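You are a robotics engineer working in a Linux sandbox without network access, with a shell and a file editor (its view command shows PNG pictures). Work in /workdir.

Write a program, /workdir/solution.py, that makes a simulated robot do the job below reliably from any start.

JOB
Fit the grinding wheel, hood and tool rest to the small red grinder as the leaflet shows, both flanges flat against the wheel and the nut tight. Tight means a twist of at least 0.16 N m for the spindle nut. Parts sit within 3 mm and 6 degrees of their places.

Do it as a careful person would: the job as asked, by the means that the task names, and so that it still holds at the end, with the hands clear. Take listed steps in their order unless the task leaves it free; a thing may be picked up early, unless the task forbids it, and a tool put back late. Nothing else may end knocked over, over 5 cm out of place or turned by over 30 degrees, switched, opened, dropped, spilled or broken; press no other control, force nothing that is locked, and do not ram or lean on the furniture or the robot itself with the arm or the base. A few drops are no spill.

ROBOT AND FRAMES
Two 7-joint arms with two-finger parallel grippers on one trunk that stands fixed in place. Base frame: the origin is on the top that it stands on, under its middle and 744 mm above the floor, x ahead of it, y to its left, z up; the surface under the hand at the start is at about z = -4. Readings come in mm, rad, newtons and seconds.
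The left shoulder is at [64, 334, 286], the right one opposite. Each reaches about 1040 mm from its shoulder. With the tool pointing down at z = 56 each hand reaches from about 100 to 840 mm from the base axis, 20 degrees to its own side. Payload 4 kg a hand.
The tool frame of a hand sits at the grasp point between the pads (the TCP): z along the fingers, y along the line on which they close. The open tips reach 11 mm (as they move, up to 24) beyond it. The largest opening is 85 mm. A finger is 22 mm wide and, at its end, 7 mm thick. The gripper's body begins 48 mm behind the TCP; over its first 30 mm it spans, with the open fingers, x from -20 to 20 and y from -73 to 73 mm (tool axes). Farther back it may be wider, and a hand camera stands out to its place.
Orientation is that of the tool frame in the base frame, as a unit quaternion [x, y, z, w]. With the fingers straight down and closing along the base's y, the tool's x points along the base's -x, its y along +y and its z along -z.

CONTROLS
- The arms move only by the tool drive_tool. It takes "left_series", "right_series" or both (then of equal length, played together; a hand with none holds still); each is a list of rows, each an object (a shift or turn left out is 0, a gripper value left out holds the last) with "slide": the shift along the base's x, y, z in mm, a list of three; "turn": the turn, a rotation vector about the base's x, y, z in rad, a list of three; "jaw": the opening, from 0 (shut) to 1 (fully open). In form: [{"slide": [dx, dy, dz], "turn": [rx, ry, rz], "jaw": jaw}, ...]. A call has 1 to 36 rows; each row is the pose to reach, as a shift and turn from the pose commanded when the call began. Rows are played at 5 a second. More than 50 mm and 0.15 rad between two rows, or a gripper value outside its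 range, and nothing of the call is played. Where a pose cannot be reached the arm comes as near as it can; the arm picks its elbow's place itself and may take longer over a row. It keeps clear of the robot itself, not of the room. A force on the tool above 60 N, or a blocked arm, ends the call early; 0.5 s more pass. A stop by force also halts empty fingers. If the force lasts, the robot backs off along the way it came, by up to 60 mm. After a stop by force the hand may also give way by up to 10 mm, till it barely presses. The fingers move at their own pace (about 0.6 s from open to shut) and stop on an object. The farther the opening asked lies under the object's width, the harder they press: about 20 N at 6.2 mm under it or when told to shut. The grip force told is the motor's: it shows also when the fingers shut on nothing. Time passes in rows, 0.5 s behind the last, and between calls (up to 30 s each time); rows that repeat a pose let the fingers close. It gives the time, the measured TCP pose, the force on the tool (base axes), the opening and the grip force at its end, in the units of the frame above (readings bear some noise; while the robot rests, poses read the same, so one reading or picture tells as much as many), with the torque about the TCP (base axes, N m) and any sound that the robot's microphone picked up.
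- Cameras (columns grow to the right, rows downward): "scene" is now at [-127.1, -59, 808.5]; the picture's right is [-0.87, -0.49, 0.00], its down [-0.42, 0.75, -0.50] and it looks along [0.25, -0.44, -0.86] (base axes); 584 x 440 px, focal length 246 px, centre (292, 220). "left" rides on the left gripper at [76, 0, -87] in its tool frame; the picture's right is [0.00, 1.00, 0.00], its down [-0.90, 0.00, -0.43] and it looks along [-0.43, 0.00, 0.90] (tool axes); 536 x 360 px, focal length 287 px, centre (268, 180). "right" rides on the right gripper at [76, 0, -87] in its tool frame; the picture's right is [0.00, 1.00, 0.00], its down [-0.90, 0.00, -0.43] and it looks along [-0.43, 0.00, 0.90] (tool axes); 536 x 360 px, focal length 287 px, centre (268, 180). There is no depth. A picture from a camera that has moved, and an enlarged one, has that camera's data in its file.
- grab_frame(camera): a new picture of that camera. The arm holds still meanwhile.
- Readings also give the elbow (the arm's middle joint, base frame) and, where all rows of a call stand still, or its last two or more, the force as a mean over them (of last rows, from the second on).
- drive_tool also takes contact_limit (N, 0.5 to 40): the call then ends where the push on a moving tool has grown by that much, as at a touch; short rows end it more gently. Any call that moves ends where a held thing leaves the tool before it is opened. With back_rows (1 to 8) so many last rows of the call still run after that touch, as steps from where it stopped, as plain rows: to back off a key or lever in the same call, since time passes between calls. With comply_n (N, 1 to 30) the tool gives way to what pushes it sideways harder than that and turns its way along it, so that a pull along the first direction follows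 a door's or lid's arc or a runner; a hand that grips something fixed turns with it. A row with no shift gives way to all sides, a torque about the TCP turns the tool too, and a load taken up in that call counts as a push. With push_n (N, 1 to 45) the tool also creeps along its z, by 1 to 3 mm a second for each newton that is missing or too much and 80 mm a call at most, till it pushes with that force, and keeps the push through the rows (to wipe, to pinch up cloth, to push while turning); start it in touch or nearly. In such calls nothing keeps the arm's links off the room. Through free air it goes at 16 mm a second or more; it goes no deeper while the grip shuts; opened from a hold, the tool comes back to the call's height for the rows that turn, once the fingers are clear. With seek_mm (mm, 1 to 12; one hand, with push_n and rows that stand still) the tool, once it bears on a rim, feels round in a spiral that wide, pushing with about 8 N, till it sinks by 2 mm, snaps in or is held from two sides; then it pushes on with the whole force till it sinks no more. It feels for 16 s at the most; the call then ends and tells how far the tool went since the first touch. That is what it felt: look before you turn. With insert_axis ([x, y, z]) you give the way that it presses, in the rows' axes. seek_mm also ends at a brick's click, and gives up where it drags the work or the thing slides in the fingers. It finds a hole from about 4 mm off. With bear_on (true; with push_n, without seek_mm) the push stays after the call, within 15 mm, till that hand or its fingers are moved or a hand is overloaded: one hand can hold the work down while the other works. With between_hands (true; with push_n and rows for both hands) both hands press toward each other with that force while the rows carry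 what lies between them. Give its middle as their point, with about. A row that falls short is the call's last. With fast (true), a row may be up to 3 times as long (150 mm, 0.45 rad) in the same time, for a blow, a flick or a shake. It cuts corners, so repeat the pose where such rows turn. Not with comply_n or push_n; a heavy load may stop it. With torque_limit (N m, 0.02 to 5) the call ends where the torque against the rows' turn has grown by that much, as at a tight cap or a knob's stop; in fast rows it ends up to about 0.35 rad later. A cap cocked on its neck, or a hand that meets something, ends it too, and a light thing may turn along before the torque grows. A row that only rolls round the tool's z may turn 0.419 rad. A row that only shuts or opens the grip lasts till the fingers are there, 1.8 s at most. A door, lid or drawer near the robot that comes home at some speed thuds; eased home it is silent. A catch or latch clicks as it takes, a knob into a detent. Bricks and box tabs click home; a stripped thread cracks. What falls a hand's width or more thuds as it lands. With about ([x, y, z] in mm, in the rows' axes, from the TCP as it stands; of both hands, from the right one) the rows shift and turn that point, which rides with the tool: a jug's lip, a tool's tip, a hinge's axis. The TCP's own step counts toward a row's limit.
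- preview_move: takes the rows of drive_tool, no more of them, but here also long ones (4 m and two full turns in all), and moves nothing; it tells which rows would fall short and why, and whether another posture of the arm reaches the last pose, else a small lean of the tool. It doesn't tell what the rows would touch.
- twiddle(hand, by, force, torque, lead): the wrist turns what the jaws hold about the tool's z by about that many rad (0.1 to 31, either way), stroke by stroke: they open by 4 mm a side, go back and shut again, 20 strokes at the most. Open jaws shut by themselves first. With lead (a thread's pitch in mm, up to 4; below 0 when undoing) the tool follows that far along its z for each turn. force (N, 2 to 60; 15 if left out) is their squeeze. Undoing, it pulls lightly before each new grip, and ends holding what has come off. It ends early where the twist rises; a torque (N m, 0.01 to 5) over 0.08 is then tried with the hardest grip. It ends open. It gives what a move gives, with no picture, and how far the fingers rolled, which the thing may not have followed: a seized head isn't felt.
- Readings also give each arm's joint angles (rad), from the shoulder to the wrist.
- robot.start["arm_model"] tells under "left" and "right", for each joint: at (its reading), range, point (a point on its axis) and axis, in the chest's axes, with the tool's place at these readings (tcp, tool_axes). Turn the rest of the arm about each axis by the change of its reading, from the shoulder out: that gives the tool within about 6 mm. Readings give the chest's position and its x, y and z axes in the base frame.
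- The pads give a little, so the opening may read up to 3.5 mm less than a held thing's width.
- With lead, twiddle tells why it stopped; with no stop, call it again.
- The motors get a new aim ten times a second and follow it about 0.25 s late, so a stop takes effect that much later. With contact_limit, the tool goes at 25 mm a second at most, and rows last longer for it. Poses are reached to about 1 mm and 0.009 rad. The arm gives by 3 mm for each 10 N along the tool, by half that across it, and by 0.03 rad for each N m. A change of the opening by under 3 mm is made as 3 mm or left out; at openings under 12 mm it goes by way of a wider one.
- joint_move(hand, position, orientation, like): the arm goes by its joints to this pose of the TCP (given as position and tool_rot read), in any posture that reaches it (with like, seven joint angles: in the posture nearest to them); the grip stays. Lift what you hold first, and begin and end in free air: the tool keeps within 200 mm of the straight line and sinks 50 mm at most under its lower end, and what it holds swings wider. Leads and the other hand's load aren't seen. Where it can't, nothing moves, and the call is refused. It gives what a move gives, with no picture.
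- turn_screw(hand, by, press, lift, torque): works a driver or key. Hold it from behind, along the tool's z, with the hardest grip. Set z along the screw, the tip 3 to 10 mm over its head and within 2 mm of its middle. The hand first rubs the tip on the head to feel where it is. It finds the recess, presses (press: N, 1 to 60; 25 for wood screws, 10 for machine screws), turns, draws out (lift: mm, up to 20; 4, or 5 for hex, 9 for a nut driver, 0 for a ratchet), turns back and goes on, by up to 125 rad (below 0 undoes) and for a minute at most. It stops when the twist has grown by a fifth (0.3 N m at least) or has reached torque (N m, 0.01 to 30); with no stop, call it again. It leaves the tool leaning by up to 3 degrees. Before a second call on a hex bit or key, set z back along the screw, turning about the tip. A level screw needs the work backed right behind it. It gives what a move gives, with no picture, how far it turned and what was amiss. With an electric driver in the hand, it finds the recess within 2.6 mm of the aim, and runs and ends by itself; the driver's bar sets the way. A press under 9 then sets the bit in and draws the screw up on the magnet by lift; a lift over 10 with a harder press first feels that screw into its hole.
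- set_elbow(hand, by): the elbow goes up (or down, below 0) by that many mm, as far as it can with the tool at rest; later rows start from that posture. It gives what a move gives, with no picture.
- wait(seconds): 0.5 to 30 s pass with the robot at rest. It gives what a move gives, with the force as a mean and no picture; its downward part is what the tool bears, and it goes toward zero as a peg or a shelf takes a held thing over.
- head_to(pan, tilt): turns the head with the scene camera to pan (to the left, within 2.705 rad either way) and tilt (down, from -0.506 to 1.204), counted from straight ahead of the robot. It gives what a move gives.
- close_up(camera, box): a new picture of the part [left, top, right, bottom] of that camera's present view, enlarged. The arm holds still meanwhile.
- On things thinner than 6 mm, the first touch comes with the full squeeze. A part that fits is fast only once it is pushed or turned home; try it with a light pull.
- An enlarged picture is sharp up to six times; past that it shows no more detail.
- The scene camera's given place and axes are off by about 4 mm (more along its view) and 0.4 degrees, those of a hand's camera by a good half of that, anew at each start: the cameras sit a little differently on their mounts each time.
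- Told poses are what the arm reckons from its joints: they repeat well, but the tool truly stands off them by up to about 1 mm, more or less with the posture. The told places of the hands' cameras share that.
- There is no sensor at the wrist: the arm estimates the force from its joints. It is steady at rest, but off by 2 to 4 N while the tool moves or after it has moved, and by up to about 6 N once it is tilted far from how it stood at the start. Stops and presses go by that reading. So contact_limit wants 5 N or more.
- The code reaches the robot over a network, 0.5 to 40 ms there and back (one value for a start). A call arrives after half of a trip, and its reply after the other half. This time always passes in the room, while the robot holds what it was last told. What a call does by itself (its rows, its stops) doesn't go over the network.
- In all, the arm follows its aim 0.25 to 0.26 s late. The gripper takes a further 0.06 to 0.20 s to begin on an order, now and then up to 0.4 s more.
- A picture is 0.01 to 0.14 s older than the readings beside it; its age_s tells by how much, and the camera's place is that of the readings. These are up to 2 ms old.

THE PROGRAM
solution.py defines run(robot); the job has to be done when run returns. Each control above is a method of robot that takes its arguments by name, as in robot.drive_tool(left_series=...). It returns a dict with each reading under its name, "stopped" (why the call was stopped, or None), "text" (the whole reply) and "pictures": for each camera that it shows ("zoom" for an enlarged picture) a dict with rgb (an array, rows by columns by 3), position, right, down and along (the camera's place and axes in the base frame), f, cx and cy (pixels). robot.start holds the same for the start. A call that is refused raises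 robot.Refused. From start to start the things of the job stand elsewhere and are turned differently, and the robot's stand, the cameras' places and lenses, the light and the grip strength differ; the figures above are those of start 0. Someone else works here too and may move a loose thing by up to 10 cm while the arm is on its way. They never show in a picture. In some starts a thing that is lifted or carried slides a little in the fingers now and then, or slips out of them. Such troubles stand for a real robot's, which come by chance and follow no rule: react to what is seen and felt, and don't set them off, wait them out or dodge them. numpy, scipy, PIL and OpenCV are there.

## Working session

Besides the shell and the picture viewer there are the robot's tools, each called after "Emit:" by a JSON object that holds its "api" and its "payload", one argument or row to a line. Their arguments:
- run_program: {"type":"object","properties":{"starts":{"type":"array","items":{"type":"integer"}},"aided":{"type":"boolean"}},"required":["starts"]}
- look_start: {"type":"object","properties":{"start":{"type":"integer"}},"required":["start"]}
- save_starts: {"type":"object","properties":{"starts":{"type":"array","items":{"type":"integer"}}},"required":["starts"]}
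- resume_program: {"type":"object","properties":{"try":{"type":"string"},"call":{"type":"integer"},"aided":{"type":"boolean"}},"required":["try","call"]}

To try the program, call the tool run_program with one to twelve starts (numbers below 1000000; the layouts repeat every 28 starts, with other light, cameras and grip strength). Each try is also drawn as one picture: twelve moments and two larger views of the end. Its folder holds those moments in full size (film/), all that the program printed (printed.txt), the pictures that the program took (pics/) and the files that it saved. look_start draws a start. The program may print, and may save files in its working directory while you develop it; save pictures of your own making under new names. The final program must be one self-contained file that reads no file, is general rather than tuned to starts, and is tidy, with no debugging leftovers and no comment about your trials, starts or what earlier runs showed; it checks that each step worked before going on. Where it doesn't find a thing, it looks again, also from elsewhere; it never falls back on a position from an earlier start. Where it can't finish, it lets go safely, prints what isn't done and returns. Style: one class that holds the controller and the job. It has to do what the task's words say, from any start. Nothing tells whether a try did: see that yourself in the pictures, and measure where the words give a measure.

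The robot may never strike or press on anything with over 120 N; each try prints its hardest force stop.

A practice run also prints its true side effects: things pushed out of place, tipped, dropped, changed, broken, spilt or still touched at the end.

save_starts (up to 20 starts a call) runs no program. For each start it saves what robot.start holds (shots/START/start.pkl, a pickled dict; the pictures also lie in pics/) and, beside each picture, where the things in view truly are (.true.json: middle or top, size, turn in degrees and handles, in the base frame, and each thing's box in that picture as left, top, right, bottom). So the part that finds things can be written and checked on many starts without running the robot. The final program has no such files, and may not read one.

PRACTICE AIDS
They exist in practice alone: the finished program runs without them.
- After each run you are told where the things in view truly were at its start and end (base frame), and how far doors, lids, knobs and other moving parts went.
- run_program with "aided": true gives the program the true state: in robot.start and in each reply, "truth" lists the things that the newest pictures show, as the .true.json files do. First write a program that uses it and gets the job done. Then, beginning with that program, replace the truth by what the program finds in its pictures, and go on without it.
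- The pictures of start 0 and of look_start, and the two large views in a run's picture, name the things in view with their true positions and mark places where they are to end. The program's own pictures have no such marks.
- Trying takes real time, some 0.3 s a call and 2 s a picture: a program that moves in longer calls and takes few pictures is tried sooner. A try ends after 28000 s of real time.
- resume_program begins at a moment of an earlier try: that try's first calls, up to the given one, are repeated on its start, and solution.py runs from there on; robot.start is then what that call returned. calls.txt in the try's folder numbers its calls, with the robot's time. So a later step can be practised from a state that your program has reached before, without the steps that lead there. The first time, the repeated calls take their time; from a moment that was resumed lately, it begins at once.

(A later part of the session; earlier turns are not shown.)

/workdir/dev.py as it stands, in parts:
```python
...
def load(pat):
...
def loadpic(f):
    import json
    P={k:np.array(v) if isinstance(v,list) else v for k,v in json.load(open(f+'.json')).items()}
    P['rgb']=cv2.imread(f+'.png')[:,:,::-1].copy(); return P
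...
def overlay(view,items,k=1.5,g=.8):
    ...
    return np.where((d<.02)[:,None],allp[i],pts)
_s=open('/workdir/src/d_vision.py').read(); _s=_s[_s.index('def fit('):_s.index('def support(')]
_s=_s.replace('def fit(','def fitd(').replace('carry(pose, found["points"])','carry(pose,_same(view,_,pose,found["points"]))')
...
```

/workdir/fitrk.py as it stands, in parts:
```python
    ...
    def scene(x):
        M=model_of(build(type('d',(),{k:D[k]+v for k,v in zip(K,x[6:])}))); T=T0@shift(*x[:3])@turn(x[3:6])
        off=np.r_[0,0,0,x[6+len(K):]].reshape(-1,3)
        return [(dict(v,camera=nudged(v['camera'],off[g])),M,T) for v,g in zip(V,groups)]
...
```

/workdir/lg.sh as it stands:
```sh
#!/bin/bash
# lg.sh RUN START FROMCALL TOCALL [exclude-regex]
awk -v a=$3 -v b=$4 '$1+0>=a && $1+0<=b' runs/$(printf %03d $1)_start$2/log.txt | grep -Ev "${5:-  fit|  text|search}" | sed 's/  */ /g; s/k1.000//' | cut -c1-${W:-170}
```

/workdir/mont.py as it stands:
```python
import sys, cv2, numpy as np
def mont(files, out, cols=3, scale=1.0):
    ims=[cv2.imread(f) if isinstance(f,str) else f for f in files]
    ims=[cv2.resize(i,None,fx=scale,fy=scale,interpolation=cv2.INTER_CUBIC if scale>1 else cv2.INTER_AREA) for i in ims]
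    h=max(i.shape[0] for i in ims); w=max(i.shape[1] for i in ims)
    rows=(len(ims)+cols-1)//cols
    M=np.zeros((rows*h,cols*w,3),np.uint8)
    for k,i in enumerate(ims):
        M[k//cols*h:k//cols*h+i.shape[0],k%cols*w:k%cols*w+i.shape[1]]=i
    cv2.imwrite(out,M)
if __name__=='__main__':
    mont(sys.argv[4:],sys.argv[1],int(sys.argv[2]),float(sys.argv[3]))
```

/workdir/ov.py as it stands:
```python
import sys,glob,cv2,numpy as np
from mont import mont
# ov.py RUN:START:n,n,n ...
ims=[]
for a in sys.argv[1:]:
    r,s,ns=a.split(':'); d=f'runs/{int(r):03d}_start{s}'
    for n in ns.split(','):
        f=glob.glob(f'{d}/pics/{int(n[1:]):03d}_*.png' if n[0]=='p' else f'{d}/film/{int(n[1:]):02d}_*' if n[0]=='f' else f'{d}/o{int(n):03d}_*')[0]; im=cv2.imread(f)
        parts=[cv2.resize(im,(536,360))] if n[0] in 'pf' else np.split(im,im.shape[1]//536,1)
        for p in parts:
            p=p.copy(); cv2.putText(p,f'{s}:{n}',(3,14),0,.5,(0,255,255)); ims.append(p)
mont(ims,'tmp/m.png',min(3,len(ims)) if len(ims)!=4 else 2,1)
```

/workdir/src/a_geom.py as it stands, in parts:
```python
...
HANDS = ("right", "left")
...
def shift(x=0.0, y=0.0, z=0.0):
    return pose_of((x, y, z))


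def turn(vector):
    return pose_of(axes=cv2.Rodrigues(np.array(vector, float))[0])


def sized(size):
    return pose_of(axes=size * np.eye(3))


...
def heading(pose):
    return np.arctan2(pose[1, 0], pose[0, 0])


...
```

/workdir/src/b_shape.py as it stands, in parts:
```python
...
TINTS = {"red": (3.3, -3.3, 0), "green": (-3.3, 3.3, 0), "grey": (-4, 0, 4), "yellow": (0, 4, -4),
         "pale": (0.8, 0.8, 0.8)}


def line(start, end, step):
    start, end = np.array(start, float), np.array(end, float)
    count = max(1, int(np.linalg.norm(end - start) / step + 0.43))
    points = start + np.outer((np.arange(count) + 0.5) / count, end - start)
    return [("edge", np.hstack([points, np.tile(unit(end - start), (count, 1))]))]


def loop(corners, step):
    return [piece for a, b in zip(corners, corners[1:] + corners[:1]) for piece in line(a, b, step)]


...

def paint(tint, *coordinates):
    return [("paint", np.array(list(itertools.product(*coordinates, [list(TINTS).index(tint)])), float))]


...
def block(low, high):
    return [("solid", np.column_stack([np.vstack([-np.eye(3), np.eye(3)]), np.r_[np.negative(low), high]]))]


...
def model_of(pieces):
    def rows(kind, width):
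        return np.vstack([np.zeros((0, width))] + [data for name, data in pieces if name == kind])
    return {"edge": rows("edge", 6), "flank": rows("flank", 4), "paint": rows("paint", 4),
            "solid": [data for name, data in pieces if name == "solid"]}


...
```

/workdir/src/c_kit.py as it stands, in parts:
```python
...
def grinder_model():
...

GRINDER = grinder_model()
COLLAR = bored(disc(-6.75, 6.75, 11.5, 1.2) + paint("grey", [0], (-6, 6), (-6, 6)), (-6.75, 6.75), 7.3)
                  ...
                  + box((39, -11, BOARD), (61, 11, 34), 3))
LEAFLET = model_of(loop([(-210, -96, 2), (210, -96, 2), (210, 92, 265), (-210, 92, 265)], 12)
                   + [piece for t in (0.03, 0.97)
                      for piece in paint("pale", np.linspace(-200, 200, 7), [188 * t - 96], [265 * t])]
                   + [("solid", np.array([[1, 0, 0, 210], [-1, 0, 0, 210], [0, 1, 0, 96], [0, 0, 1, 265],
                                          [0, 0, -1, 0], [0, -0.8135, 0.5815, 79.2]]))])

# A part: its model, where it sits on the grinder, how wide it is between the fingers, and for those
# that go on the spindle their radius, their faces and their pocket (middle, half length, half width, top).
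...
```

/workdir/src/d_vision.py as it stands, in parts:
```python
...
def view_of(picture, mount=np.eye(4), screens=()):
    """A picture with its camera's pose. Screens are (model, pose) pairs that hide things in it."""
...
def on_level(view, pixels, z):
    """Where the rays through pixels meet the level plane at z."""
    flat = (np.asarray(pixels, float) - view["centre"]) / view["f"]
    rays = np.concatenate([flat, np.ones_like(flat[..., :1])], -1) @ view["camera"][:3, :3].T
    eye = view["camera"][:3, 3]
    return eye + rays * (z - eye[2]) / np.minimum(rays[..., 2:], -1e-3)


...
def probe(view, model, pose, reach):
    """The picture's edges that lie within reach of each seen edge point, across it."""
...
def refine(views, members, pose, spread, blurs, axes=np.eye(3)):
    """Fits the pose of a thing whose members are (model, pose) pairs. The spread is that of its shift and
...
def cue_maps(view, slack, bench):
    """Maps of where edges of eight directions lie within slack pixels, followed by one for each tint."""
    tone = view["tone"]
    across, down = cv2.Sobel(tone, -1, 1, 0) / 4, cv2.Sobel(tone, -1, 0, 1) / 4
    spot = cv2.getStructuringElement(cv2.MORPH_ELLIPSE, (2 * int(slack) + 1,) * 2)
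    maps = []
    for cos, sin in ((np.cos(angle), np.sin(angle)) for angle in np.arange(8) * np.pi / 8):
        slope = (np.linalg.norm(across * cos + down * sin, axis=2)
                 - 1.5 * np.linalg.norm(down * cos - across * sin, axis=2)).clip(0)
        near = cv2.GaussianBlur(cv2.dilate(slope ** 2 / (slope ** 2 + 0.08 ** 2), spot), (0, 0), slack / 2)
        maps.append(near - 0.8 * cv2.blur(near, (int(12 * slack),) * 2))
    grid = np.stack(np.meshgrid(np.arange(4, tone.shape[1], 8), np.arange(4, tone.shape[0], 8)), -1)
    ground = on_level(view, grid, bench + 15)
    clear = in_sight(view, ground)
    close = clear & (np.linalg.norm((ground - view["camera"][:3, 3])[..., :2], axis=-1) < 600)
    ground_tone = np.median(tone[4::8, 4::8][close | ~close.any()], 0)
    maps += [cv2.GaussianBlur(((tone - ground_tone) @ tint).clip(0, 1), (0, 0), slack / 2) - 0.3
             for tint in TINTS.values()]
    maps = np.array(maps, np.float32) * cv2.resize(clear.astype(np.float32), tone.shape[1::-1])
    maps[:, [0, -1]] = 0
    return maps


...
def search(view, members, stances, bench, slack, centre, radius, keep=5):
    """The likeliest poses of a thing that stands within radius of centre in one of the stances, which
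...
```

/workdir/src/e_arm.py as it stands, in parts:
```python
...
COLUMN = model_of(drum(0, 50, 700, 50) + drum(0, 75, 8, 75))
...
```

View /workdir/tmp/m.png

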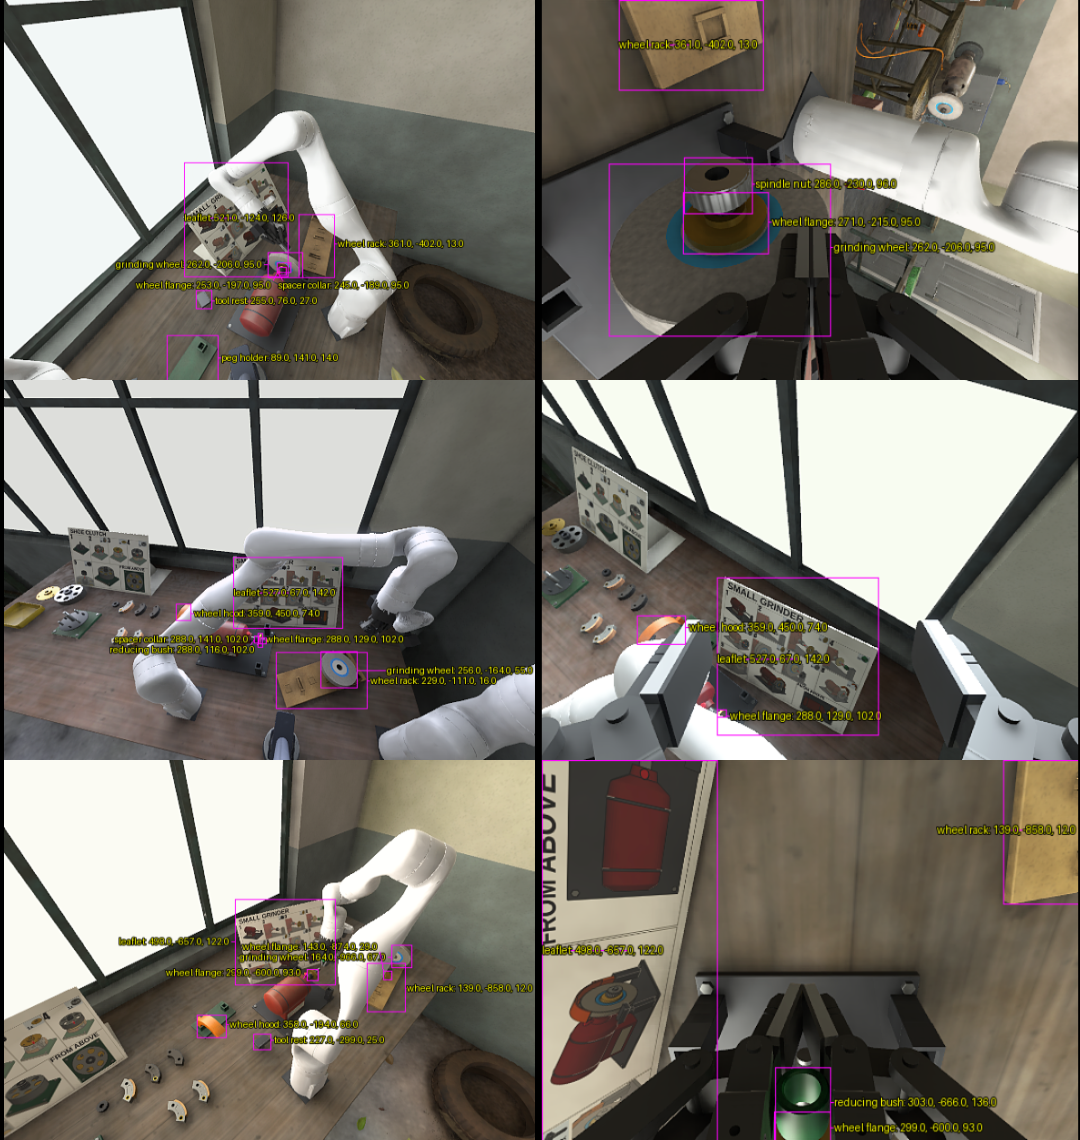

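```bash
cd /workdir && cat > rc.py <<'E'
import sys,pickle,numpy as np
np.set_printoptions(suppress=True,precision=1)
r,s,a,b=map(int,sys.argv[1:5]); st,rec=pickle.load(open(f'runs/{r:03d}_start{s}/rec.pkl','rb')); h='right'
for i,(c,k,R) in enumerate(rec,1):
    for hh in('left','right'):
        if hh+'_series' in k or k.get('hand')==hh: h=hh
    if a<=i<=b and h+'_position' in R and c not in('close_up','grab_frame'):
        rows=k.get(h+'_series',[]); ex=[l for l in R['text'].split('\n') if not l.startswith(('left','right','chest','head','time'))]
        print(i,c[:5],len(rows),rows[-1].get('jaw','') if rows else '','t%.1f'%R['time_s'],np.array(R[h+'_position']),'F',np.array(R[h+'_contact_force']),'w',R[h+'_gripper_width'],'g',R[h+'_finger_force'],ex or '')
E
python rc.py 20 5 119 127; python rc.py 20 4 152 157; grep PLAN runs/020_start5/log.txt | tail -1; python ov.py 20:3:82,83,84,90,91,92
```

```text
119 drive 1 0.3401586774003895 t137.5 [ 133.7 -833.3   81.7] F [ 0.6 -0.8  0.6] w 28.8 g 0.1 
120 drive 2  t139.8 [ 133.3 -833.6   37. ] F [-0.1 -1.2  1.1] w 28.8 g 0.0 
121 drive 1 0.0 t140.9 [ 133.3 -833.5   36.8] F [-0.1 -1.3  1.1] w 18.8 g 31.6 
122 drive 5  t142.4 [ 132.8 -833.5   69.6] F [ 0.5 -1.5  0.1] w 18.4 g 31.7 
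123 drive 3  t143.8 [ 133.8 -833.3  180.8] F [ 0.5 -0.5 -0.2] w 15.6 g 25.7 
124 drive 6  t145.5 [ 303.3 -675.9  180.5] F [-0.8 -1.1  0.3] w 15.6 g 25.0 
125 drive 2  t146.4 [ 303.7 -676.4  113.8] F [ 1.  -1.6  0.4] w 15.6 g 25.3 
152 drive 1 0.3101245649238978 t186.2 [ 283.8 -215.6  174.7] F [-0.5 -0.4  1.3] w 25.8 g 0.1 
153 drive 2  t188.6 [ 283.7 -215.5  129.6] F [-0.4 -0.2  1.4] w 25.8 g 0.0 
154 drive 1 0.0 t189.5 [ 284.  -215.2  130.4] F [-0.7  1.   2. ] w 16.3 g 33.9 
155 drive 5  t191.0 [ 283.5 -215.2  162.4] F [-0.3 -0.1 -2.8] w 16.3 g 33.2 
156 drive 3  t192.2 [ 283.7 -215.8  279.6] F [ 0.1 -0.3 -0.4] w 0.0 g 25.4 ['stopped in row 3 (left hand): the held thing left the tool; the commanded pose is now the measured one']
 112   129 PLAN bush right cost 0.27 grasp [ 9.   0.  20.9] [1. 0. 0.] pick tilt 0.00 roll 0.0
```

View /workdir/tmp/m.png

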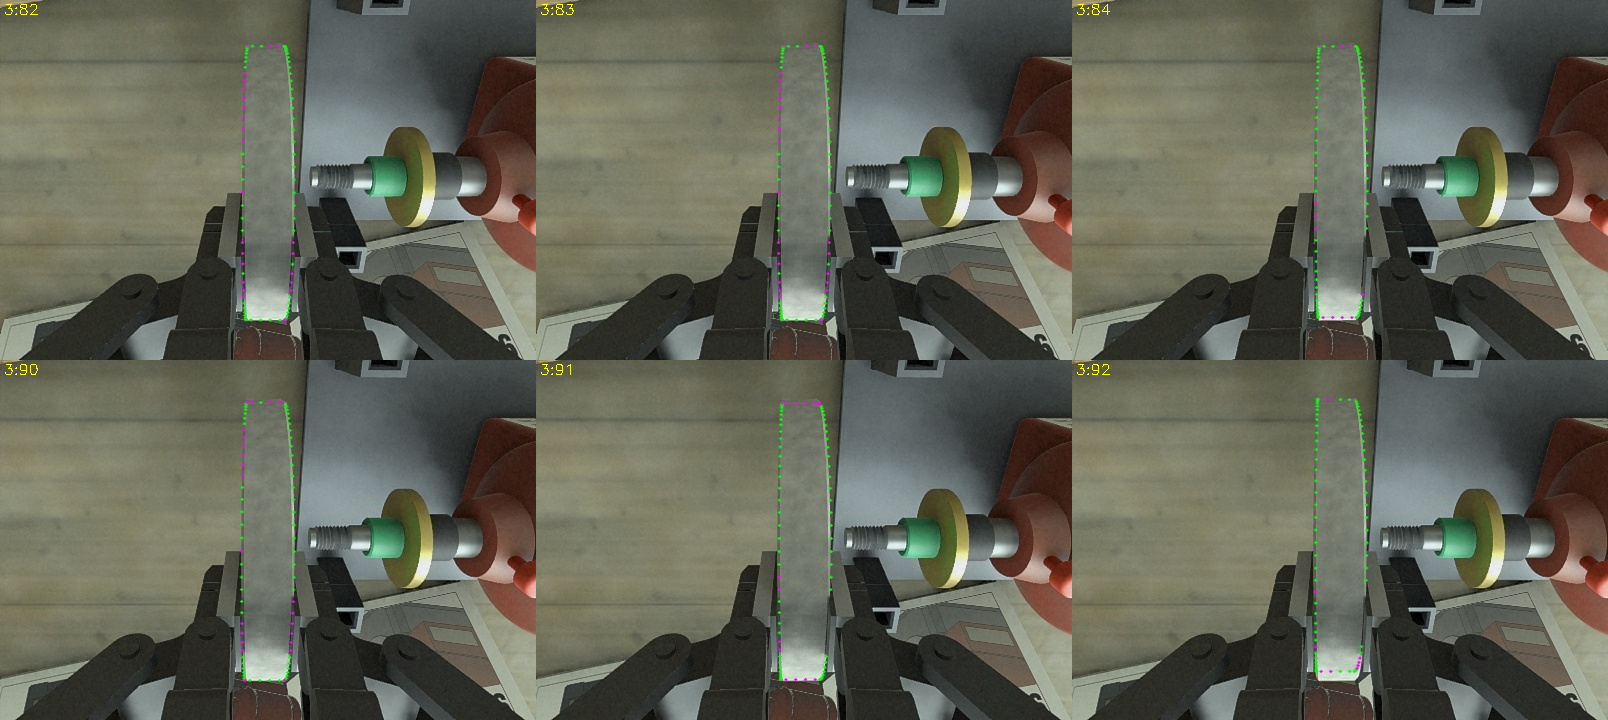

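```bash
cd /workdir && for s in 0 2 3 5; do echo == $s; ./lg.sh 20 $s 11 25 "text|jm" | cut -c1-100; done; ./lg.sh 20 4 0 31; python - <<'E'
import cv2,glob
from mont import mont
ims=[]
for s in (0,2,3,5):
    ims+=[cv2.imread(f) for f in sorted(glob.glob(f'runs/020_start{s}/pics/*scene.png'))[1:3]]
mont([cv2.resize(i,(438,330)) for i in ims],'tmp/m.png',4)
E
```

```text
== 0
 12 22 search 1.2s ['0.64', '0.60', '0.60', '0.57', '0.51']
 12 22 fit 5 spot_leaflet share 0.42 124 [ 979. -207.5 -4. ] y-92.7 t0.0 k1.074 f245 [-8. 1.8 -0. -0
 13 22 fit 6 spot_leaflet share 0.32 124 [ 982.5 -203.9 -4. ] y-94.2 t0.0 k1.078 f1225 [ 3.5 3.6 0. 
 13 22 fit 7 spot_leaflet share 0.33 124 [1047.3 274.4 -4. ] y-90.6 t0.0 k1.046 f245 [ 2.7 -5.9 0. -
 14 22 fit 8 spot_leaflet share 0.25 124 [1048.7 274.8 -4. ] y-86.8 t0.0 k1.032 f1225 [ 1.4 0.4 0. -
 14 22 fit 9 spot_leaflet share 0.21 124 [1022.7 226.8 -4. ] y-101.6 t0.0 k0.952 f245 [-2.7 4.1 -0. 
 15 22 fit 10 spot_leaflet share 0.10 124 [1025.6 226.4 -4. ] y-101.9 t0.0 k0.947 f1225 [ 2.9 -0.4 0
 15 22 fit 11 spot_leaflet share 0.28 124 [ 959.6 -360.2 -4. ] y-92.0 t0.0 k0.950 f245 [ -8.2 2.6 -0
 16 22 fit 12 spot_leaflet share 0.21 124 [ 959.2 -358.4 -4. ] y-94.0 t0.0 k0.946 f1225 [ -0.4 1.8 -
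 16 22 fit 13 spot_leaflet share 0.44 124 [571.6 300.2 -4. ] y-88.9 t0.0 k0.971 f245 [-21.8 -8.9 -0.
 17 22 fit 14 spot_leaflet share 0.34 124 [576.4 304.4 -4. ] y-88.5 t0.0 k0.958 f1147 [ 4.8 4.2 0. -
 19 25 search 1.2s ['0.56', '0.55', '0.54', '0.48', '0.48']
 19 25 fit 15 spot_leaflet share 0.36 124 [ 930.7 -728.9 -4. ] y-96.6 t0.0 k0.906 f245 [ 4.1 -3.7 0.
 20 25 fit 16 spot_leaflet share 0.29 124 [ 933.7 -731.5 -4. ] y-98.8 t0.0 k0.911 f1225 [ 3. -2.7 0.
 20 25 fit 17 spot_leaflet share 0.36 124 [ 890. -773.1 -4. ] y-115.8 t0.0 k1.033 f245 [ -7.8 9.7 -0
 21 25 fit 18 spot_leaflet share 0.28 124 [ 891.2 -774.6 -4. ] y-115.8 t0.0 k1.023 f1225 [ 1.1 -1.5 
 21 25 fit 19 spot_leaflet share 0.35 124 [ 853.5 -750.2 -4. ] y-116.2 t0.0 k1.010 f245 [ -5.9 3.8 -
 22 25 fit 20 spot_leaflet share 0.26 124 [ 855.8 -752.5 -4. ] y-115.7 t0.0 k1.001 f1225 [ 2.3 -2.3 
 22 25 fit 21 spot_leaflet share 0.26 124 [ 954.4 -600.6 -4. ] y-98.6 t0.0 k0.980 f245 [ -1. -0.2 -0
 23 25 fit 22 spot_leaflet share 0.24 124 [ 959.1 -602.9 -4. ] y-99.4 t0.0 k0.965 f1225 [ 4.7 -2.3 0
 23 25 fit 23 spot_leaflet share 0.27 124 [ 945.8 -653.7 -4. ] y-98.0 t0.0 k0.970 f245 [ -0. 4.3 -0.
 24 25 fit 24 spot_leaflet share 0.26 124 [ 950. -654.4 -4. ] y-99.4 t0.0 k0.959 f1225 [ 4.2 -0.7 0.
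== 2
 12 22 search 1.3s ['0.55', '0.55', '0.51', '0.49', '0.48']
 12 22 fit 5 spot_leaflet share 0.31 124 [599.5 478.5 -4. ] y-45.1 t0.0 k1.052 f255 [-7.1 -1.3 -0. 0
 13 22 fit 6 spot_leaflet share 0.27 124 [600.3 479.1 -4. ] y-44.9 t0.0 k1.049 f962 [ 0.8 0.6 0. 0. 
 13 22 fit 7 spot_leaflet share 0.34 124 [906.7 171. -4. ] y-45.0 t0.0 k1.040 f255 [-7.1 -1.6 -0. 0.
 14 22 fit 8 spot_leaflet share 0.29 124 [903.8 173.9 -4. ] y-44.9 t0.0 k1.027 f1107 [ -3. 2.9 -0. 0
 14 22 fit 9 spot_leaflet share 0.29 124 [568.7 496.3 -4. ] y-45.0 t0.0 k0.955 f255 [ 0.5 -2.7 -0. 0
 15 22 fit 10 spot_leaflet share 0.27 124 [573. 495.6 -4. ] y-44.9 t0.0 k0.967 f1033 [ 4.3 -0.7 0. -
 15 22 fit 11 spot_leaflet share 0.21 124 [953.4 659.5 -4. ] y-70.5 t0.0 k1.081 f255 [ 1.2 -2.7 0. 0
 16 22 fit 12 spot_leaflet share 0.21 124 [953.4 660.4 -4. ] y-69.9 t0.0 k1.081 f1277 [-0. 0.9 0. -0
 16 22 fit 13 spot_leaflet share 0.28 124 [1057. 135.6 -4. ] y-73.6 t0.0 k1.143 f255 [ -0.8 -17.8 -0
 17 22 fit 14 spot_leaflet share 0.24 124 [1053.7 132.1 -4. ] y-73.4 t0.0 k1.144 f1277 [-3.2 -3.5 -0
 19 25 search 1.1s ['0.49', '0.47', '0.46', '0.43', '0.43']
 19 25 fit 15 spot_leaflet share 0.20 124 [917.2 130.5 -4. ] y-53.2 t0.0 k1.038 f255 [ -5.2 -14.1 -0
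 20 25 fit 16 spot_leaflet share 0.10 124 [912.5 129.1 -4. ] y-53.6 t0.0 k1.042 f915 [-4.6 -1.4 -0. 
 20 25 fit 17 spot_leaflet share 0.40 124 [842.3 98.1 -4. ] y-68.3 t0.0 k1.054 f255 [-3.2 1.6 -0. 0.
 21 25 fit 18 spot_leaflet share 0.29 124 [847.5 97.9 -4. ] y-68.0 t0.0 k1.058 f893 [ 5.1 -0.1 0. 0.
 21 25 fit 19 spot_leaflet share 0.34 124 [773. 85.3 -4. ] y-67.8 t0.0 k0.988 f255 [ 4.3 8. 0. 0. 0.
 22 25 fit 20 spot_leaflet share 0.25 124 [771.2 85.2 -4. ] y-67.9 t0.0 k0.981 f908 [-1.9 -0.1 -0. 0
 22 25 fit 21 spot_leaflet share 0.25 124 [837.9 45. -4. ] y-49.8 t0.0 k0.978 f255 [11.5 6.1 0. -0. 
 23 25 fit 22 spot_leaflet share 0.08 124 [837.3 42.6 -4. ] y-51.3 t0.0 k0.964 f930 [ -0.6 -2.4 -0. 
 23 25 fit 23 spot_leaflet share 0.39 124 [805.1 91.8 -4. ] y-67.8 t0.0 k1.017 f255 [-2. -4.8 -0. 0.
 24 25 fit 24 spot_leaflet share 0.30 124 [806.6 87.8 -4. ] y-67.9 t0.0 k1.031 f905 [ 1.5 -3.9 0. 0.
== 3
 12 20 search 1.3s ['0.60', '0.59', '0.55', '0.54', '0.53']
 12 20 fit 5 spot_leaflet share 0.39 124 [1052.4 157.2 -4. ] y-90.9 t0.0 k1.062 f274 [ 2.6 -1.3 0. 0
 13 20 fit 6 spot_leaflet share 0.34 124 [1054.2 156.2 -4. ] y-91.2 t0.0 k1.056 f1369 [ 1.8 -1. 0. 0
 13 20 fit 7 spot_leaflet share 0.46 124 [ 963.8 -293.2 -4. ] y-92.1 t0.0 k0.936 f274 [ 0.4 -0.6 0. 
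 14 20 fit 8 spot_leaflet share 0.30 124 [ 964.3 -293.2 -4. ] y-91.1 t0.0 k0.932 f1369 [ 0.5 -0. 0. 
 14 20 fit 9 spot_leaflet share 0.26 124 [1049. 322.4 -4. ] y-89.0 t0.0 k1.037 f274 [-10.5 -8.9 -0. 
 15 20 fit 10 spot_leaflet share 0.24 124 [1055.9 324.6 -4. ] y-91.3 t0.0 k1.037 f1372 [ 6.9 2.2 0. 
 15 20 fit 11 spot_leaflet share 0.58 124 [545.7 223.2 -4. ] y-89.6 t0.0 k0.975 f274 [ -5. -2.6 -0. 
 16 20 fit 12 spot_leaflet share 0.63 124 [548.6 219.9 -4. ] y-91.3 t0.0 k0.975 f1087 [ 3. -3.3 0. 0
 16 20 fit 13 spot_leaflet share 0.66 124 [547.2 183.3 -4. ] y-90.6 t0.0 k0.967 f274 [ -3.4 5.5 -0. 
 17 20 fit 14 spot_leaflet share 0.72 124 [547.8 185.6 -4. ] y-91.2 t0.0 k0.975 f1078 [ 0.6 2.3 0. -
 19 23 search 1.3s ['0.63', '0.54', '0.53', '0.46', '0.45']
 19 23 fit 15 spot_leaflet share 0.48 124 [ 962.7 -268.9 -4. ] y-91.4 t0.0 k0.940 f274 [ -2.7 0.6 -0
 20 23 fit 16 spot_leaflet share 0.48 124 [ 963.7 -270. -4. ] y-91.4 t0.0 k0.942 f1196 [ 1. -1.1 0. 
 20 23 fit 17 spot_leaflet share 0.48 124 [ 975.6 -299.4 -4. ] y-91.4 t0.0 k1.084 f274 [ -8.9 -1.1 -
 21 23 fit 18 spot_leaflet share 0.48 124 [ 976.3 -300.4 -4. ] y-91.4 t0.0 k1.085 f1061 [ 0.7 -1.1 0
 21 23 fit 19 spot_leaflet share 0.46 124 [ 963.4 -233.9 -4. ] y-90.7 t0.0 k0.940 f274 [ -1.9 -2.8 -
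 22 23 fit 20 spot_leaflet share 0.34 124 [ 964.8 -233.7 -4. ] y-91.1 t0.0 k0.945 f1172 [ 1.4 0.2 0.
 22 23 note leaflet 4 [547.8 185.6 -4. ] y-91.2 t0.0 k0.975 ERR [-19.2 -21.4 -9.8] true [567.0, 207.
 22 23 note leaflet 5 [ 963.7 -270. -4. ] y-91.4 t0.0 k0.942 ERR [ 396.7 -477. -14.2] true [567.0, 2
== 5
 12 20 search 1.3s ['0.62', '0.61', '0.56', '0.56', '0.52']
 12 20 fit 5 spot_leaflet share 0.44 124 [994.1 258.5 -4. ] y-86.9 t0.0 k1.074 f289 [-2.2 -1.1 -0. 0
 13 20 fit 6 spot_leaflet share 0.35 124 [996.9 258.2 -4. ] y-86.9 t0.0 k1.063 f1363 [ 2.8 -0.3 0. 0
 13 20 fit 7 spot_leaflet share 0.48 124 [ 997.1 -202.1 -4. ] y-87.3 t0.0 k0.963 f289 [-8.9 -0.9 -0.
 14 20 fit 8 spot_leaflet share 0.31 124 [ 999.4 -202.4 -4. ] y-86.5 t0.0 k0.957 f1447 [ 2.3 -0.3 0.
 14 20 fit 9 spot_leaflet share 0.30 124 [971.8 398.9 -4. ] y-85.0 t0.0 k0.934 f289 [ -5.4 -4.7 -0. 
 15 20 fit 10 spot_leaflet share 0.28 124 [977. 399.8 -4. ] y-86.6 t0.0 k0.937 f1445 [ 5.2 0.8 0. -0
 15 20 fit 11 spot_leaflet share 0.46 124 [ 990.4 -160.1 -4. ] y-86.9 t0.0 k0.918 f289 [ -6. -6.9 -0
 16 20 fit 12 spot_leaflet share 0.33 124 [ 993.5 -159. -4. ] y-86.7 t0.0 k0.922 f1445 [ 3.1 1.1 0. 
 16 20 fit 13 spot_leaflet share 0.42 124 [982.6 193. -4. ] y-89.0 t0.0 k0.921 f289 [ -4.2 0.6 -0. 0
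 17 20 fit 14 spot_leaflet share 0.24 124 [988.1 192. -4. ] y-86.7 t0.0 k0.926 f1447 [ 5.5 -1. 0. 0.
 19 23 search 1.3s ['0.48', '0.45', '0.42', '0.39', '0.38']
 19 23 fit 15 spot_leaflet share 0.40 124 [ 930.9 -758.8 -4. ] y-116.1 t0.0 k0.955 f289 [ 9.6 -3.9 0
 20 23 fit 16 spot_leaflet share 0.32 124 [ 921.9 -755.9 -4. ] y-115.3 t0.0 k0.951 f1445 [-9. 2.9 -0
 20 23 fit 17 spot_leaflet share 0.26 124 [ 938.9 -727. -4. ] y-133.0 t0.0 k0.968 f289 [ -1.5 -10.6 
 21 23 fit 18 spot_leaflet share 0.19 124 [ 943.4 -730.7 -4. ] y-132.5 t0.0 k0.962 f1445 [ 4.5 -3.7 
 21 23 fit 19 spot_leaflet share 0.35 124 [ 892.5 -716.7 -4. ] y-113.2 t0.0 k1.051 f289 [ -9.5 -0.3 
 22 23 fit 20 spot_leaflet share 0.27 124 [ 884. -709.3 -4. ] y-113.0 t0.0 k1.039 f1313 [ -8.5 7.5 -
 22 23 fit 21 spot_leaflet share 0.28 124 [ 788.3 -652. -4. ] y-129.6 t0.0 k0.925 f289 [ 11.1 -2.8 0
 23 23 fit 22 spot_leaflet share 0.12 124 [ 790.1 -650.2 -4. ] y-128.1 t0.0 k0.933 f1445 [ 1.8 1.8 0
 23 23 fit 23 spot_leaflet share 0.24 124 [ 721.1 -620.7 -4. ] y-103.9 t0.0 k0.925 f289 [ 1.5 -0.2 0
 24 23 fit 24 spot_leaflet share 0.13 124 [ 722. -622.6 -4. ] y-103.6 t0.0 k0.913 f1236 [ 0.9 -1.9 0
 5 10 jm right park [ 357.8 -127.7 850.6] [0.6 0. 0. 0.3 0. 1.8 0. ] [ 0.6 -0. 0. 0.3 0. 1.8 -0. ]
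 10 21 jm left park [404.1 435.9 850.6] [0.3 0. 0. 0.3 0. 1.8 0. ] [-0.3 -0. 0.6 0.3 0.1 1.8 -0. ]
 24 26 note leaflet 4 [523.5 87.6 -4. ] y-81.0 t0.0 k0.995 ERR [ -3.5 20.6 -14.2] true [527.0, 67.0, 142.0] yaw -81.0 tilt 0
 24 26 !! call joint_move was refused: it found no way there; nothing moved
 24 26 !! by_joints joint_move was refused: it found no way there; nothing moved
 25 31 jm left use [404. 435.8 405.8] [ 0.3 0.1 0. 1.4 -0. 1.6 0. ] [ 0.2 0.1 0.1 1.4 -0. 1.6 0. ]
 28 36 travel left [194.1 116.6 358.4] tilt 0.37 [-0.4 -0.3 -0.7 1.9 0.1 1.3 -1.1] plan [-1.5 -0.2 0. 2. 0.4 1.4 -1.5]
 30 36 note grinder [287.9 149.1 95. ] y-89.1 t0.0 k1.045 
 File "solution.py", line 1297, in run
 try: _run(robot)
 ~~~~^^^^^^^
 File "solution.py", line 1218, in run
 Fitter(robot).work()
 ~~~~~~~~~~~~~~~~~~^^
 File "solution.py", line 1213, in work
 self.fit_part(name)
 ~~~~~~~~~~~~~^^^^^^
 File "solution.py", line 1195, in fit_part
 self.insert(name, self.take(name).roll)
 ~~~~~~~~~~~^^^^^^^^^^^^^^^^^^^^^^^^^^^^
 File "solution.py", line 1265, in g
 try: r = f(self, *a, **k)
 ~^^^^^^^^^^^^^^^
 File "solution.py", line 1107, in insert
 self.travel(self.course_in(name, inverse(self.held[1]), roll))
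 ~~~~~~~~~~~^^^^^^^^^^^^^^^^^^^^^^^^^^^^^^^^^^^^^^^^^^^^^^^^^^^
 File "solution.py", line 1265, in g
 try: r = f(self, *a, **k)
 ~^^^^^^^^^^^^^^^
 File "solution.py", line 765, in travel
 self.move(poses[0])
 ~~~~~~~~~^^^^^^^^^^
 File "solution.py", line 1265, in g
 try: r = f(self, *a, **k)
 ~^^^^^^^^^^^^^^^
 File "solution.py", line 720, in move
 self.play([nudged(start, slide * k / count, spin * k / count) for k in range(1, count + 1)], **options)
 ~~~~~~~~~^^^^^^^^^^^^^^^^^^^^^^^^^^^^^^^^^^^^^^^^^^^^^^^^^^^^^^^^^^^^^^^^^^^^^^^^^^^^^^^^^^^^^^^^^^^^^^
 File "solution.py", line 713, in play
 raise Trouble(stopped)
<run_path>.Trouble: stopped in row 3 (left hand): the held thing left the tool; the commanded pose is now the measured one
```

View /workdir/tmp/m.png

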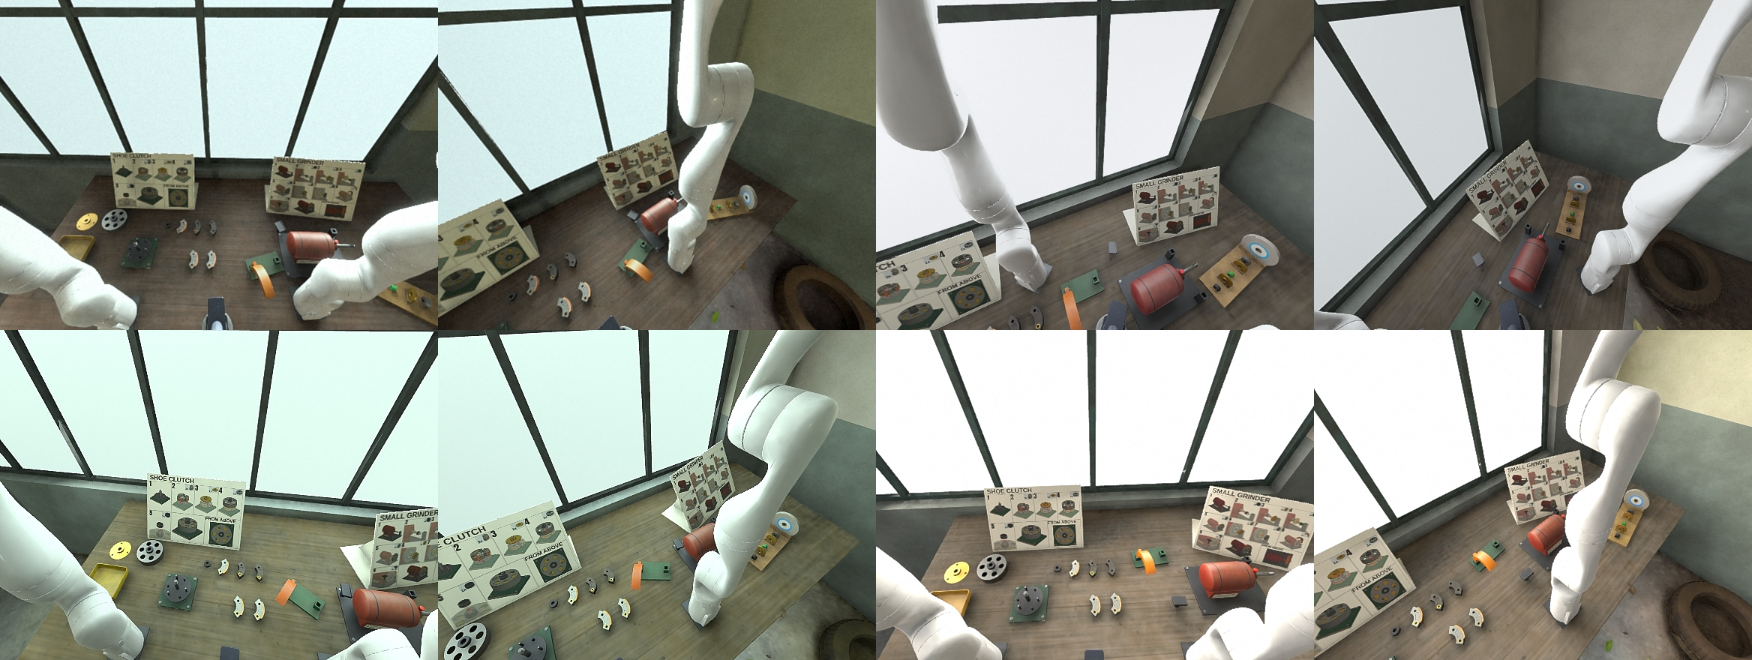

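```bash
cd /workdir && sed -i 's/^awk -v a=\$3 -v b=\$4 .*log.txt/awk -v a=$3 -v b=$4 '"'"'$1~\/^[0-9]+$\/ \&\& $1+0>=a \&\& $1+0<=b'"'"' runs\/$(printf %03d $1)_start$2\/log.txt/' lg.sh && python - <<'E'
p='src/b_shape.py'; s=open(p).read()
s=s.replace('''         "pale": (0.8, 0.8, 0.8)}
''','''         "pale": (0.8, 0.8, 0.8)}
COATS = [*TINTS, "printed"]
''').replace("[list(TINTS).index(tint)]","[COATS.index(coat)]").replace("def paint(tint,","def paint(coat,")
open(p,'w').write(s)
p='src/d_vision.py'; s=open(p).read()
s=s.replace('''             for tint in TINTS.values()]
''','''             for tint in TINTS.values()]
    corners = cv2.cornerMinEigenVal(tone.mean(2), int(5 * slack))
    maps.append((corners / 0.002).clip(0, 1) - 0.3)
''')
open(p,'w').write(s)
p='src/c_kit.py'; s=open(p).read()
a=s.index('LEAFLET ='); b=s.index('# A part:')
s=s[:a]+'''LEAFLET = leaflet_model()

'''+s[b:]
s=s.replace('''GRINDER = grinder_model()''','''def leaflet_model():
    pieces = loop([(-210, -96, 2), (210, -96, 2), (210, 92, 265), (-210, 92, 265)], 12)
    for rise in np.linspace(0.1, 0.8, 5):
        pieces += paint("printed", np.linspace(-170, 170, 5), [188 * rise - 96], [265 * rise])
        pieces += paint("pale", (-203, 203), [188 * rise - 96], [265 * rise])
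    wedge = np.vstack([block((-215, -101, 0), (215, 101, 270))[0][1], [0, -0.8135, 0.5815, 84]])
    return model_of(pieces + [("solid", wedge)])


GRINDER = grinder_model()''')
open(p,'w').write(s)
E
cat > t.py <<'E'
from dev import *
ims=[]
for s in range(6):
    st,rec=pickle.load(open(f'runs/020_start{s}/rec.pkl','rb'))
    T={tuple(t['centre']):t for _,_,r in [(0,0,st)]+rec[:150] for t in r.get('truth',[]) if t['name']=='leaflet'}
    for f in sorted(glob.glob(f'runs/020_start{s}/pics/*scene.png'))[1:3]:
        sc=[(COLUMN,shift(*st['arm_model'][h]['point'][0][:2])@turn(-np.pi/2*Y)) for h in HANDS]
        v=view_of(loadpic(f[:-4]),screens=sc); M=[(LEAFLET,np.eye(4))]
        S=[shift(z=-4)@turn(np.radians(a)*Z)@sized(k) for a in range(-150,-29,4) for k in(.94,1,1.06)]
        R=search(v,M,S,-4,8,on_level(v,v['centre'],150),520); it=[]; out=[]
        for sc_,p in R:
            sh,p=refine([v],M,p,(8,8,3,.01,0,.1,.04),(12,8,5,3,2))
            t=min(T.values(),key=lambda t:np.linalg.norm(p[:2,3]-t['centre'][:2]))
            out.append('%.2f/%.2f %d %d %d'%(sc_,sh,np.linalg.norm(p[:2,3]-t['centre'][:2]),np.degrees(heading(p))-t['yaw'],420*np.linalg.norm(p[:3,0])-t['size'][0])); it.append((LEAFLET,p))
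        print(s,' | '.join(out))
        if s in(0,3):
            m=cue_maps(v,2.2,-4); ims+=[overlay(v,it[:2],.75),cv2.resize(cv2.cvtColor(((m[-1]+.3)*255).clip(0,255).astype(np.uint8),cv2.COLOR_GRAY2BGR),(438,330))]
mont(ims,'tmp/m.png',4)
E
python t.py
```

```text
Traceback (most recent call last):
  File "/workdir/t.py", line 10, in <module>
    R=search(v,M,S,-4,8,on_level(v,v['centre'],150),520); it=[]; out=[]
  File "/workdir/src/d_vision.py", line 202, in search
    edges, paints = cues(view, members, shift(*middle) @ stance)
                    ~~~~^^^^^^^^^^^^^^^^^^^^^^^^^^^^^^^^^^^^^^^^
  File "/workdir/src/d_vision.py", line 178, in cues
    return edges[np.linspace(0, len(edges) - 1, count).astype(int)], np.vstack(paints)
           ~~~~~^^^^^^^^^^^^^^^^^^^^^^^^^^^^^^^^^^^^^^^^^^^^^^^^^^^
IndexError: index 0 is out of bounds for axis 0 with size 0
```

```bash
cd /workdir && sed -i 's/block((-215, -101, 0), (215, 101, 270))\[0\]\[1\], \[0, -0.8135, 0.5815, 84\]/block((-210, -96, 0), (210, 96, 265))[0][1], [0, -0.8135, 0.5815, 79.2]/' src/c_kit.py && python t.py
```

```text
0 0.62/0.57 795 7 -6 | 0.58/0.61 21 0 -34 | 0.48/0.41 20 -8 -19 | 0.46/0.46 203 70 -26 | 0.46/0.32 815 1 29
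0 0.67/0.64 25 0 -33 | 0.52/0.53 3 0 19 | 0.51/0.41 121 -6 38 | 0.48/0.55 72 9 19 | 0.43/0.24 27 -28 -29
1 0.65/0.67 841 10 -30 | 0.58/0.68 26 0 -32 | 0.57/0.51 815 11 -7 | 0.50/0.42 978 -51 -33 | 0.49/0.51 1038 -50 -42
1 0.67/0.68 25 0 -30 | 0.52/0.60 30 1 -30 | 0.52/0.50 163 0 -67 | 0.49/0.37 133 0 -64 | 0.44/0.38 144 -6 -22
2 0.61/0.41 3 -5 -12 | 0.49/0.47 81 4 -26 | 0.48/0.54 23 0 22 | 0.43/0.35 79 23 -21 | 0.42/0.47 23 -8 -17
2 0.65/0.47 14 -6 -11 | 0.50/0.43 131 -4 -36 | 0.48/0.38 65 17 14 | 0.46/0.49 34 -11 -19 | 0.46/0.43 84 5 -35
3 0.63/0.56 40 1 -9 | 0.45/0.48 75 0 -21 | 0.45/0.70 32 -1 -35 | 0.44/0.37 151 -8 -44 | 0.43/0.36 188 0 -46
3 0.48/0.56 59 -9 -107 | 0.48/0.55 23 -4 -14 | 0.47/0.35 103 47 -31 | 0.44/0.35 130 46 -53 | 0.43/0.33 49 26 -69
4 0.41/0.46 122 -4 -29 | 0.40/0.55 756 -63 6 | 0.39/0.52 744 -62 -62 | 0.38/0.53 769 -63 7 | 0.37/0.51 860 -62 -61
4 0.66/0.72 22 0 -31 | 0.57/0.58 44 -3 -53 | 0.55/0.61 30 -1 -2 | 0.48/0.59 95 0 -35 | 0.42/0.52 41 -3 -51
5 0.64/0.63 42 0 -4 | 0.46/0.29 28 -5 24 | 0.45/0.36 148 -66 38 | 0.44/0.33 85 -6 -6 | 0.41/0.22 98 14 19
5 0.50/0.84 20 1 -27 | 0.48/0.48 74 21 -13 | 0.48/0.28 27 37 2 | 0.41/0.84 16 1 -25 | 0.41/0.27 42 43 -8
```

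View /workdir/tmp/m.png

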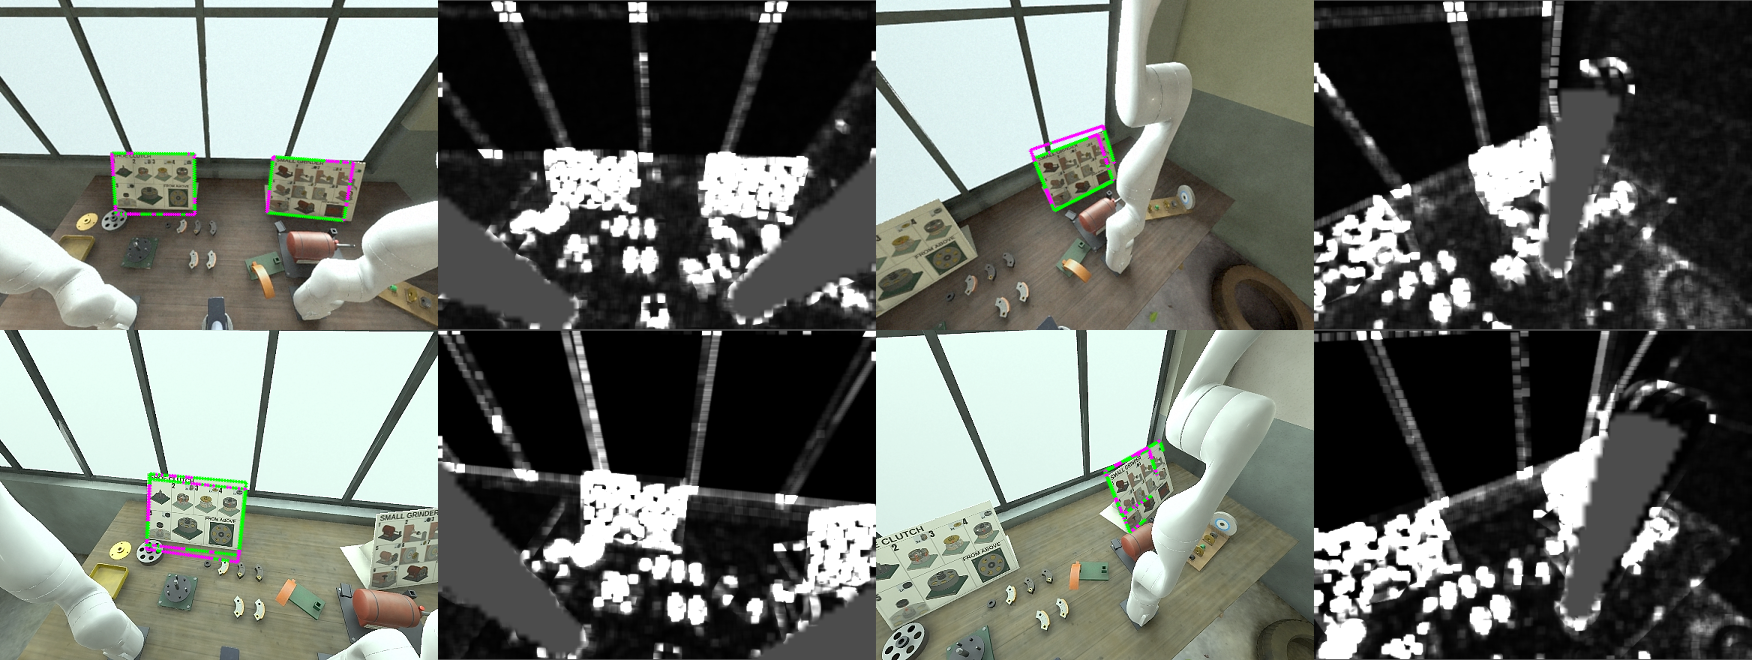

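```bash
cd /workdir && cat > t2.py <<'E'
from dev import *
from lay import things
ys=np.arange(20,111,6.); top={0:np.zeros(len(ys)),1:np.zeros(len(ys))}; yb=np.arange(-112,-79,3.); bot=np.zeros(len(yb)); n=0
for s in range(6):
    st,rec=pickle.load(open(f'runs/020_start{s}/rec.pkl','rb'))
    T={tuple(t['centre']):t for _,_,r in [(0,0,st)]+rec[:150] for t in r.get('truth',[]) if t['name']=='leaflet'}
    print(s,[(t['centre'],t['size'],t['yaw']) for t in T.values()])
    for f in sorted(glob.glob(f'runs/020_start{s}/pics/*scene.png')+glob.glob(f'runs/020_start{s}/pics/*t.png'))[:14]:
        v=view_of(loadpic(f[:-4]))
        for t in T.values():
            k=t['size'][0]/420; P=shift(*t['centre'])@turn(np.radians(t['yaw'])*Z)@sized(k)@shift(z=-132.5)
            sc=lambda pcs:(lambda f:0 if not f else (f['weights']*(np.abs(f['offsets'])<3*f['zoom'])).max(1).sum())(probe(v,model_of(pcs),P,4))
            top[0]+=[sc(line((-210,y,265),(210,y,265),12)) for y in ys]
            top[1]+=[sc(line((-210,-96,2),(-210,y,265),12)+line((210,-96,2),(210,y,265),12)) for y in ys]
            bot+=[sc(line((-210,y,2),(210,y,2),12)) for y in yb]
print(ys.astype(int)); print(top[0].astype(int)); print(top[1].astype(int)); print(yb,bot.astype(int))
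E
python t2.py
```

```text
0 [([504.0, -497.0, 126.0], [414.0, 190.0, 261.0], -100.0)]
1 [([603.0, -391.0, 138.0], [443.0, 203.0, 280.0], -92.0)]
2 [([512.0, -132.0, 126.0], [405.0, 186.0, 256.0], -55.0)]
3 [([567.0, 207.0, 135.0], [442.0, 203.0, 279.0], -91.0), ([491.0, -712.0, 135.0], [442.0, 203.0, 279.0], -76.0)]
4 [([527.0, 67.0, 142.0], [450.0, 206.0, 284.0], -81.0)]
5 [([557.0, 252.0, 122.0], [398.0, 183.0, 252.0], -87.0), ([498.0, -657.0, 122.0], [398.0, 183.0, 252.0], -108.0)]
[ 20  26  32  38  44  50  56  62  68  74  80  86  92  98 104 110]
[272 214 187 206 291 394 409 226 276 167 139 104 109 106  97  91]
[ 913  936 1006 1103 1161 1145 1100 1031 1027  947  874  837  813  789  768  771]
[-112. -109. -106. -103. -100.  -97.  -94.  -91.  -88.  -85.  -82.] [ 549  608  718  859  922 1322 1271 1016 1067  953  906]
```

```bash
cd /workdir && sed -i 's/(210, 92, 265), (-210, 92, 265)/(210, 51, 265), (-210, 51, 265)/; s/188 \* rise/147 * rise/; s/\[0, -0.8135, 0.5815, 79.2\]/[0, -0.873, 0.488, 84.7]/' src/c_kit.py && python t.py | cut -c1-75
```

```text
0 0.84/0.86 801 6 0 | 0.76/0.77 2 0 0 | 0.55/0.58 818 0 -7 | 0.49/0.77 6 0 
0 0.78/0.77 7 0 0 | 0.53/0.39 121 -6 33 | 0.49/0.43 50 14 27 | 0.48/0.68 14
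1 0.80/0.81 820 10 4 | 0.74/0.83 13 0 2 | 0.52/0.56 899 7 -60 | 0.52/0.50 8
1 0.78/0.81 15 0 4 | 0.56/0.81 18 0 6 | 0.51/0.41 162 2 -11 | 0.49/0.72 129
2 0.71/0.92 13 0 5 | 0.61/0.52 95 0 40 | 0.47/0.33 129 20 2 | 0.45/0.30 97 
2 0.76/0.93 19 0 7 | 0.58/0.48 100 0 40 | 0.55/0.62 36 -4 -3 | 0.49/0.78 12
3 0.79/0.83 12 0 1 | 0.49/0.48 38 -3 -55 | 0.48/0.46 43 -5 0 | 0.47/0.37 53
3 0.54/0.56 46 0 -70 | 0.50/0.29 75 21 -51 | 0.49/0.63 8 0 7 | 0.48/0.37 13
4 0.39/0.50 126 -4 7 | 0.38/0.27 795 -70 -64 | 0.36/0.27 770 -70 -36 | 0.35
4 0.68/0.86 8 -1 4 | 0.53/0.61 34 -4 -20 | 0.51/0.72 106 0 -83 | 0.50/0.62 
5 0.82/0.90 7 1 -1 | 0.51/0.56 44 -4 -3 | 0.49/0.51 96 0 -1 | 0.48/0.41 176
5 0.52/0.81 9 0 3 | 0.50/0.38 177 73 -41 | 0.48/0.44 84 23 12 | 0.48/0.29 9
```

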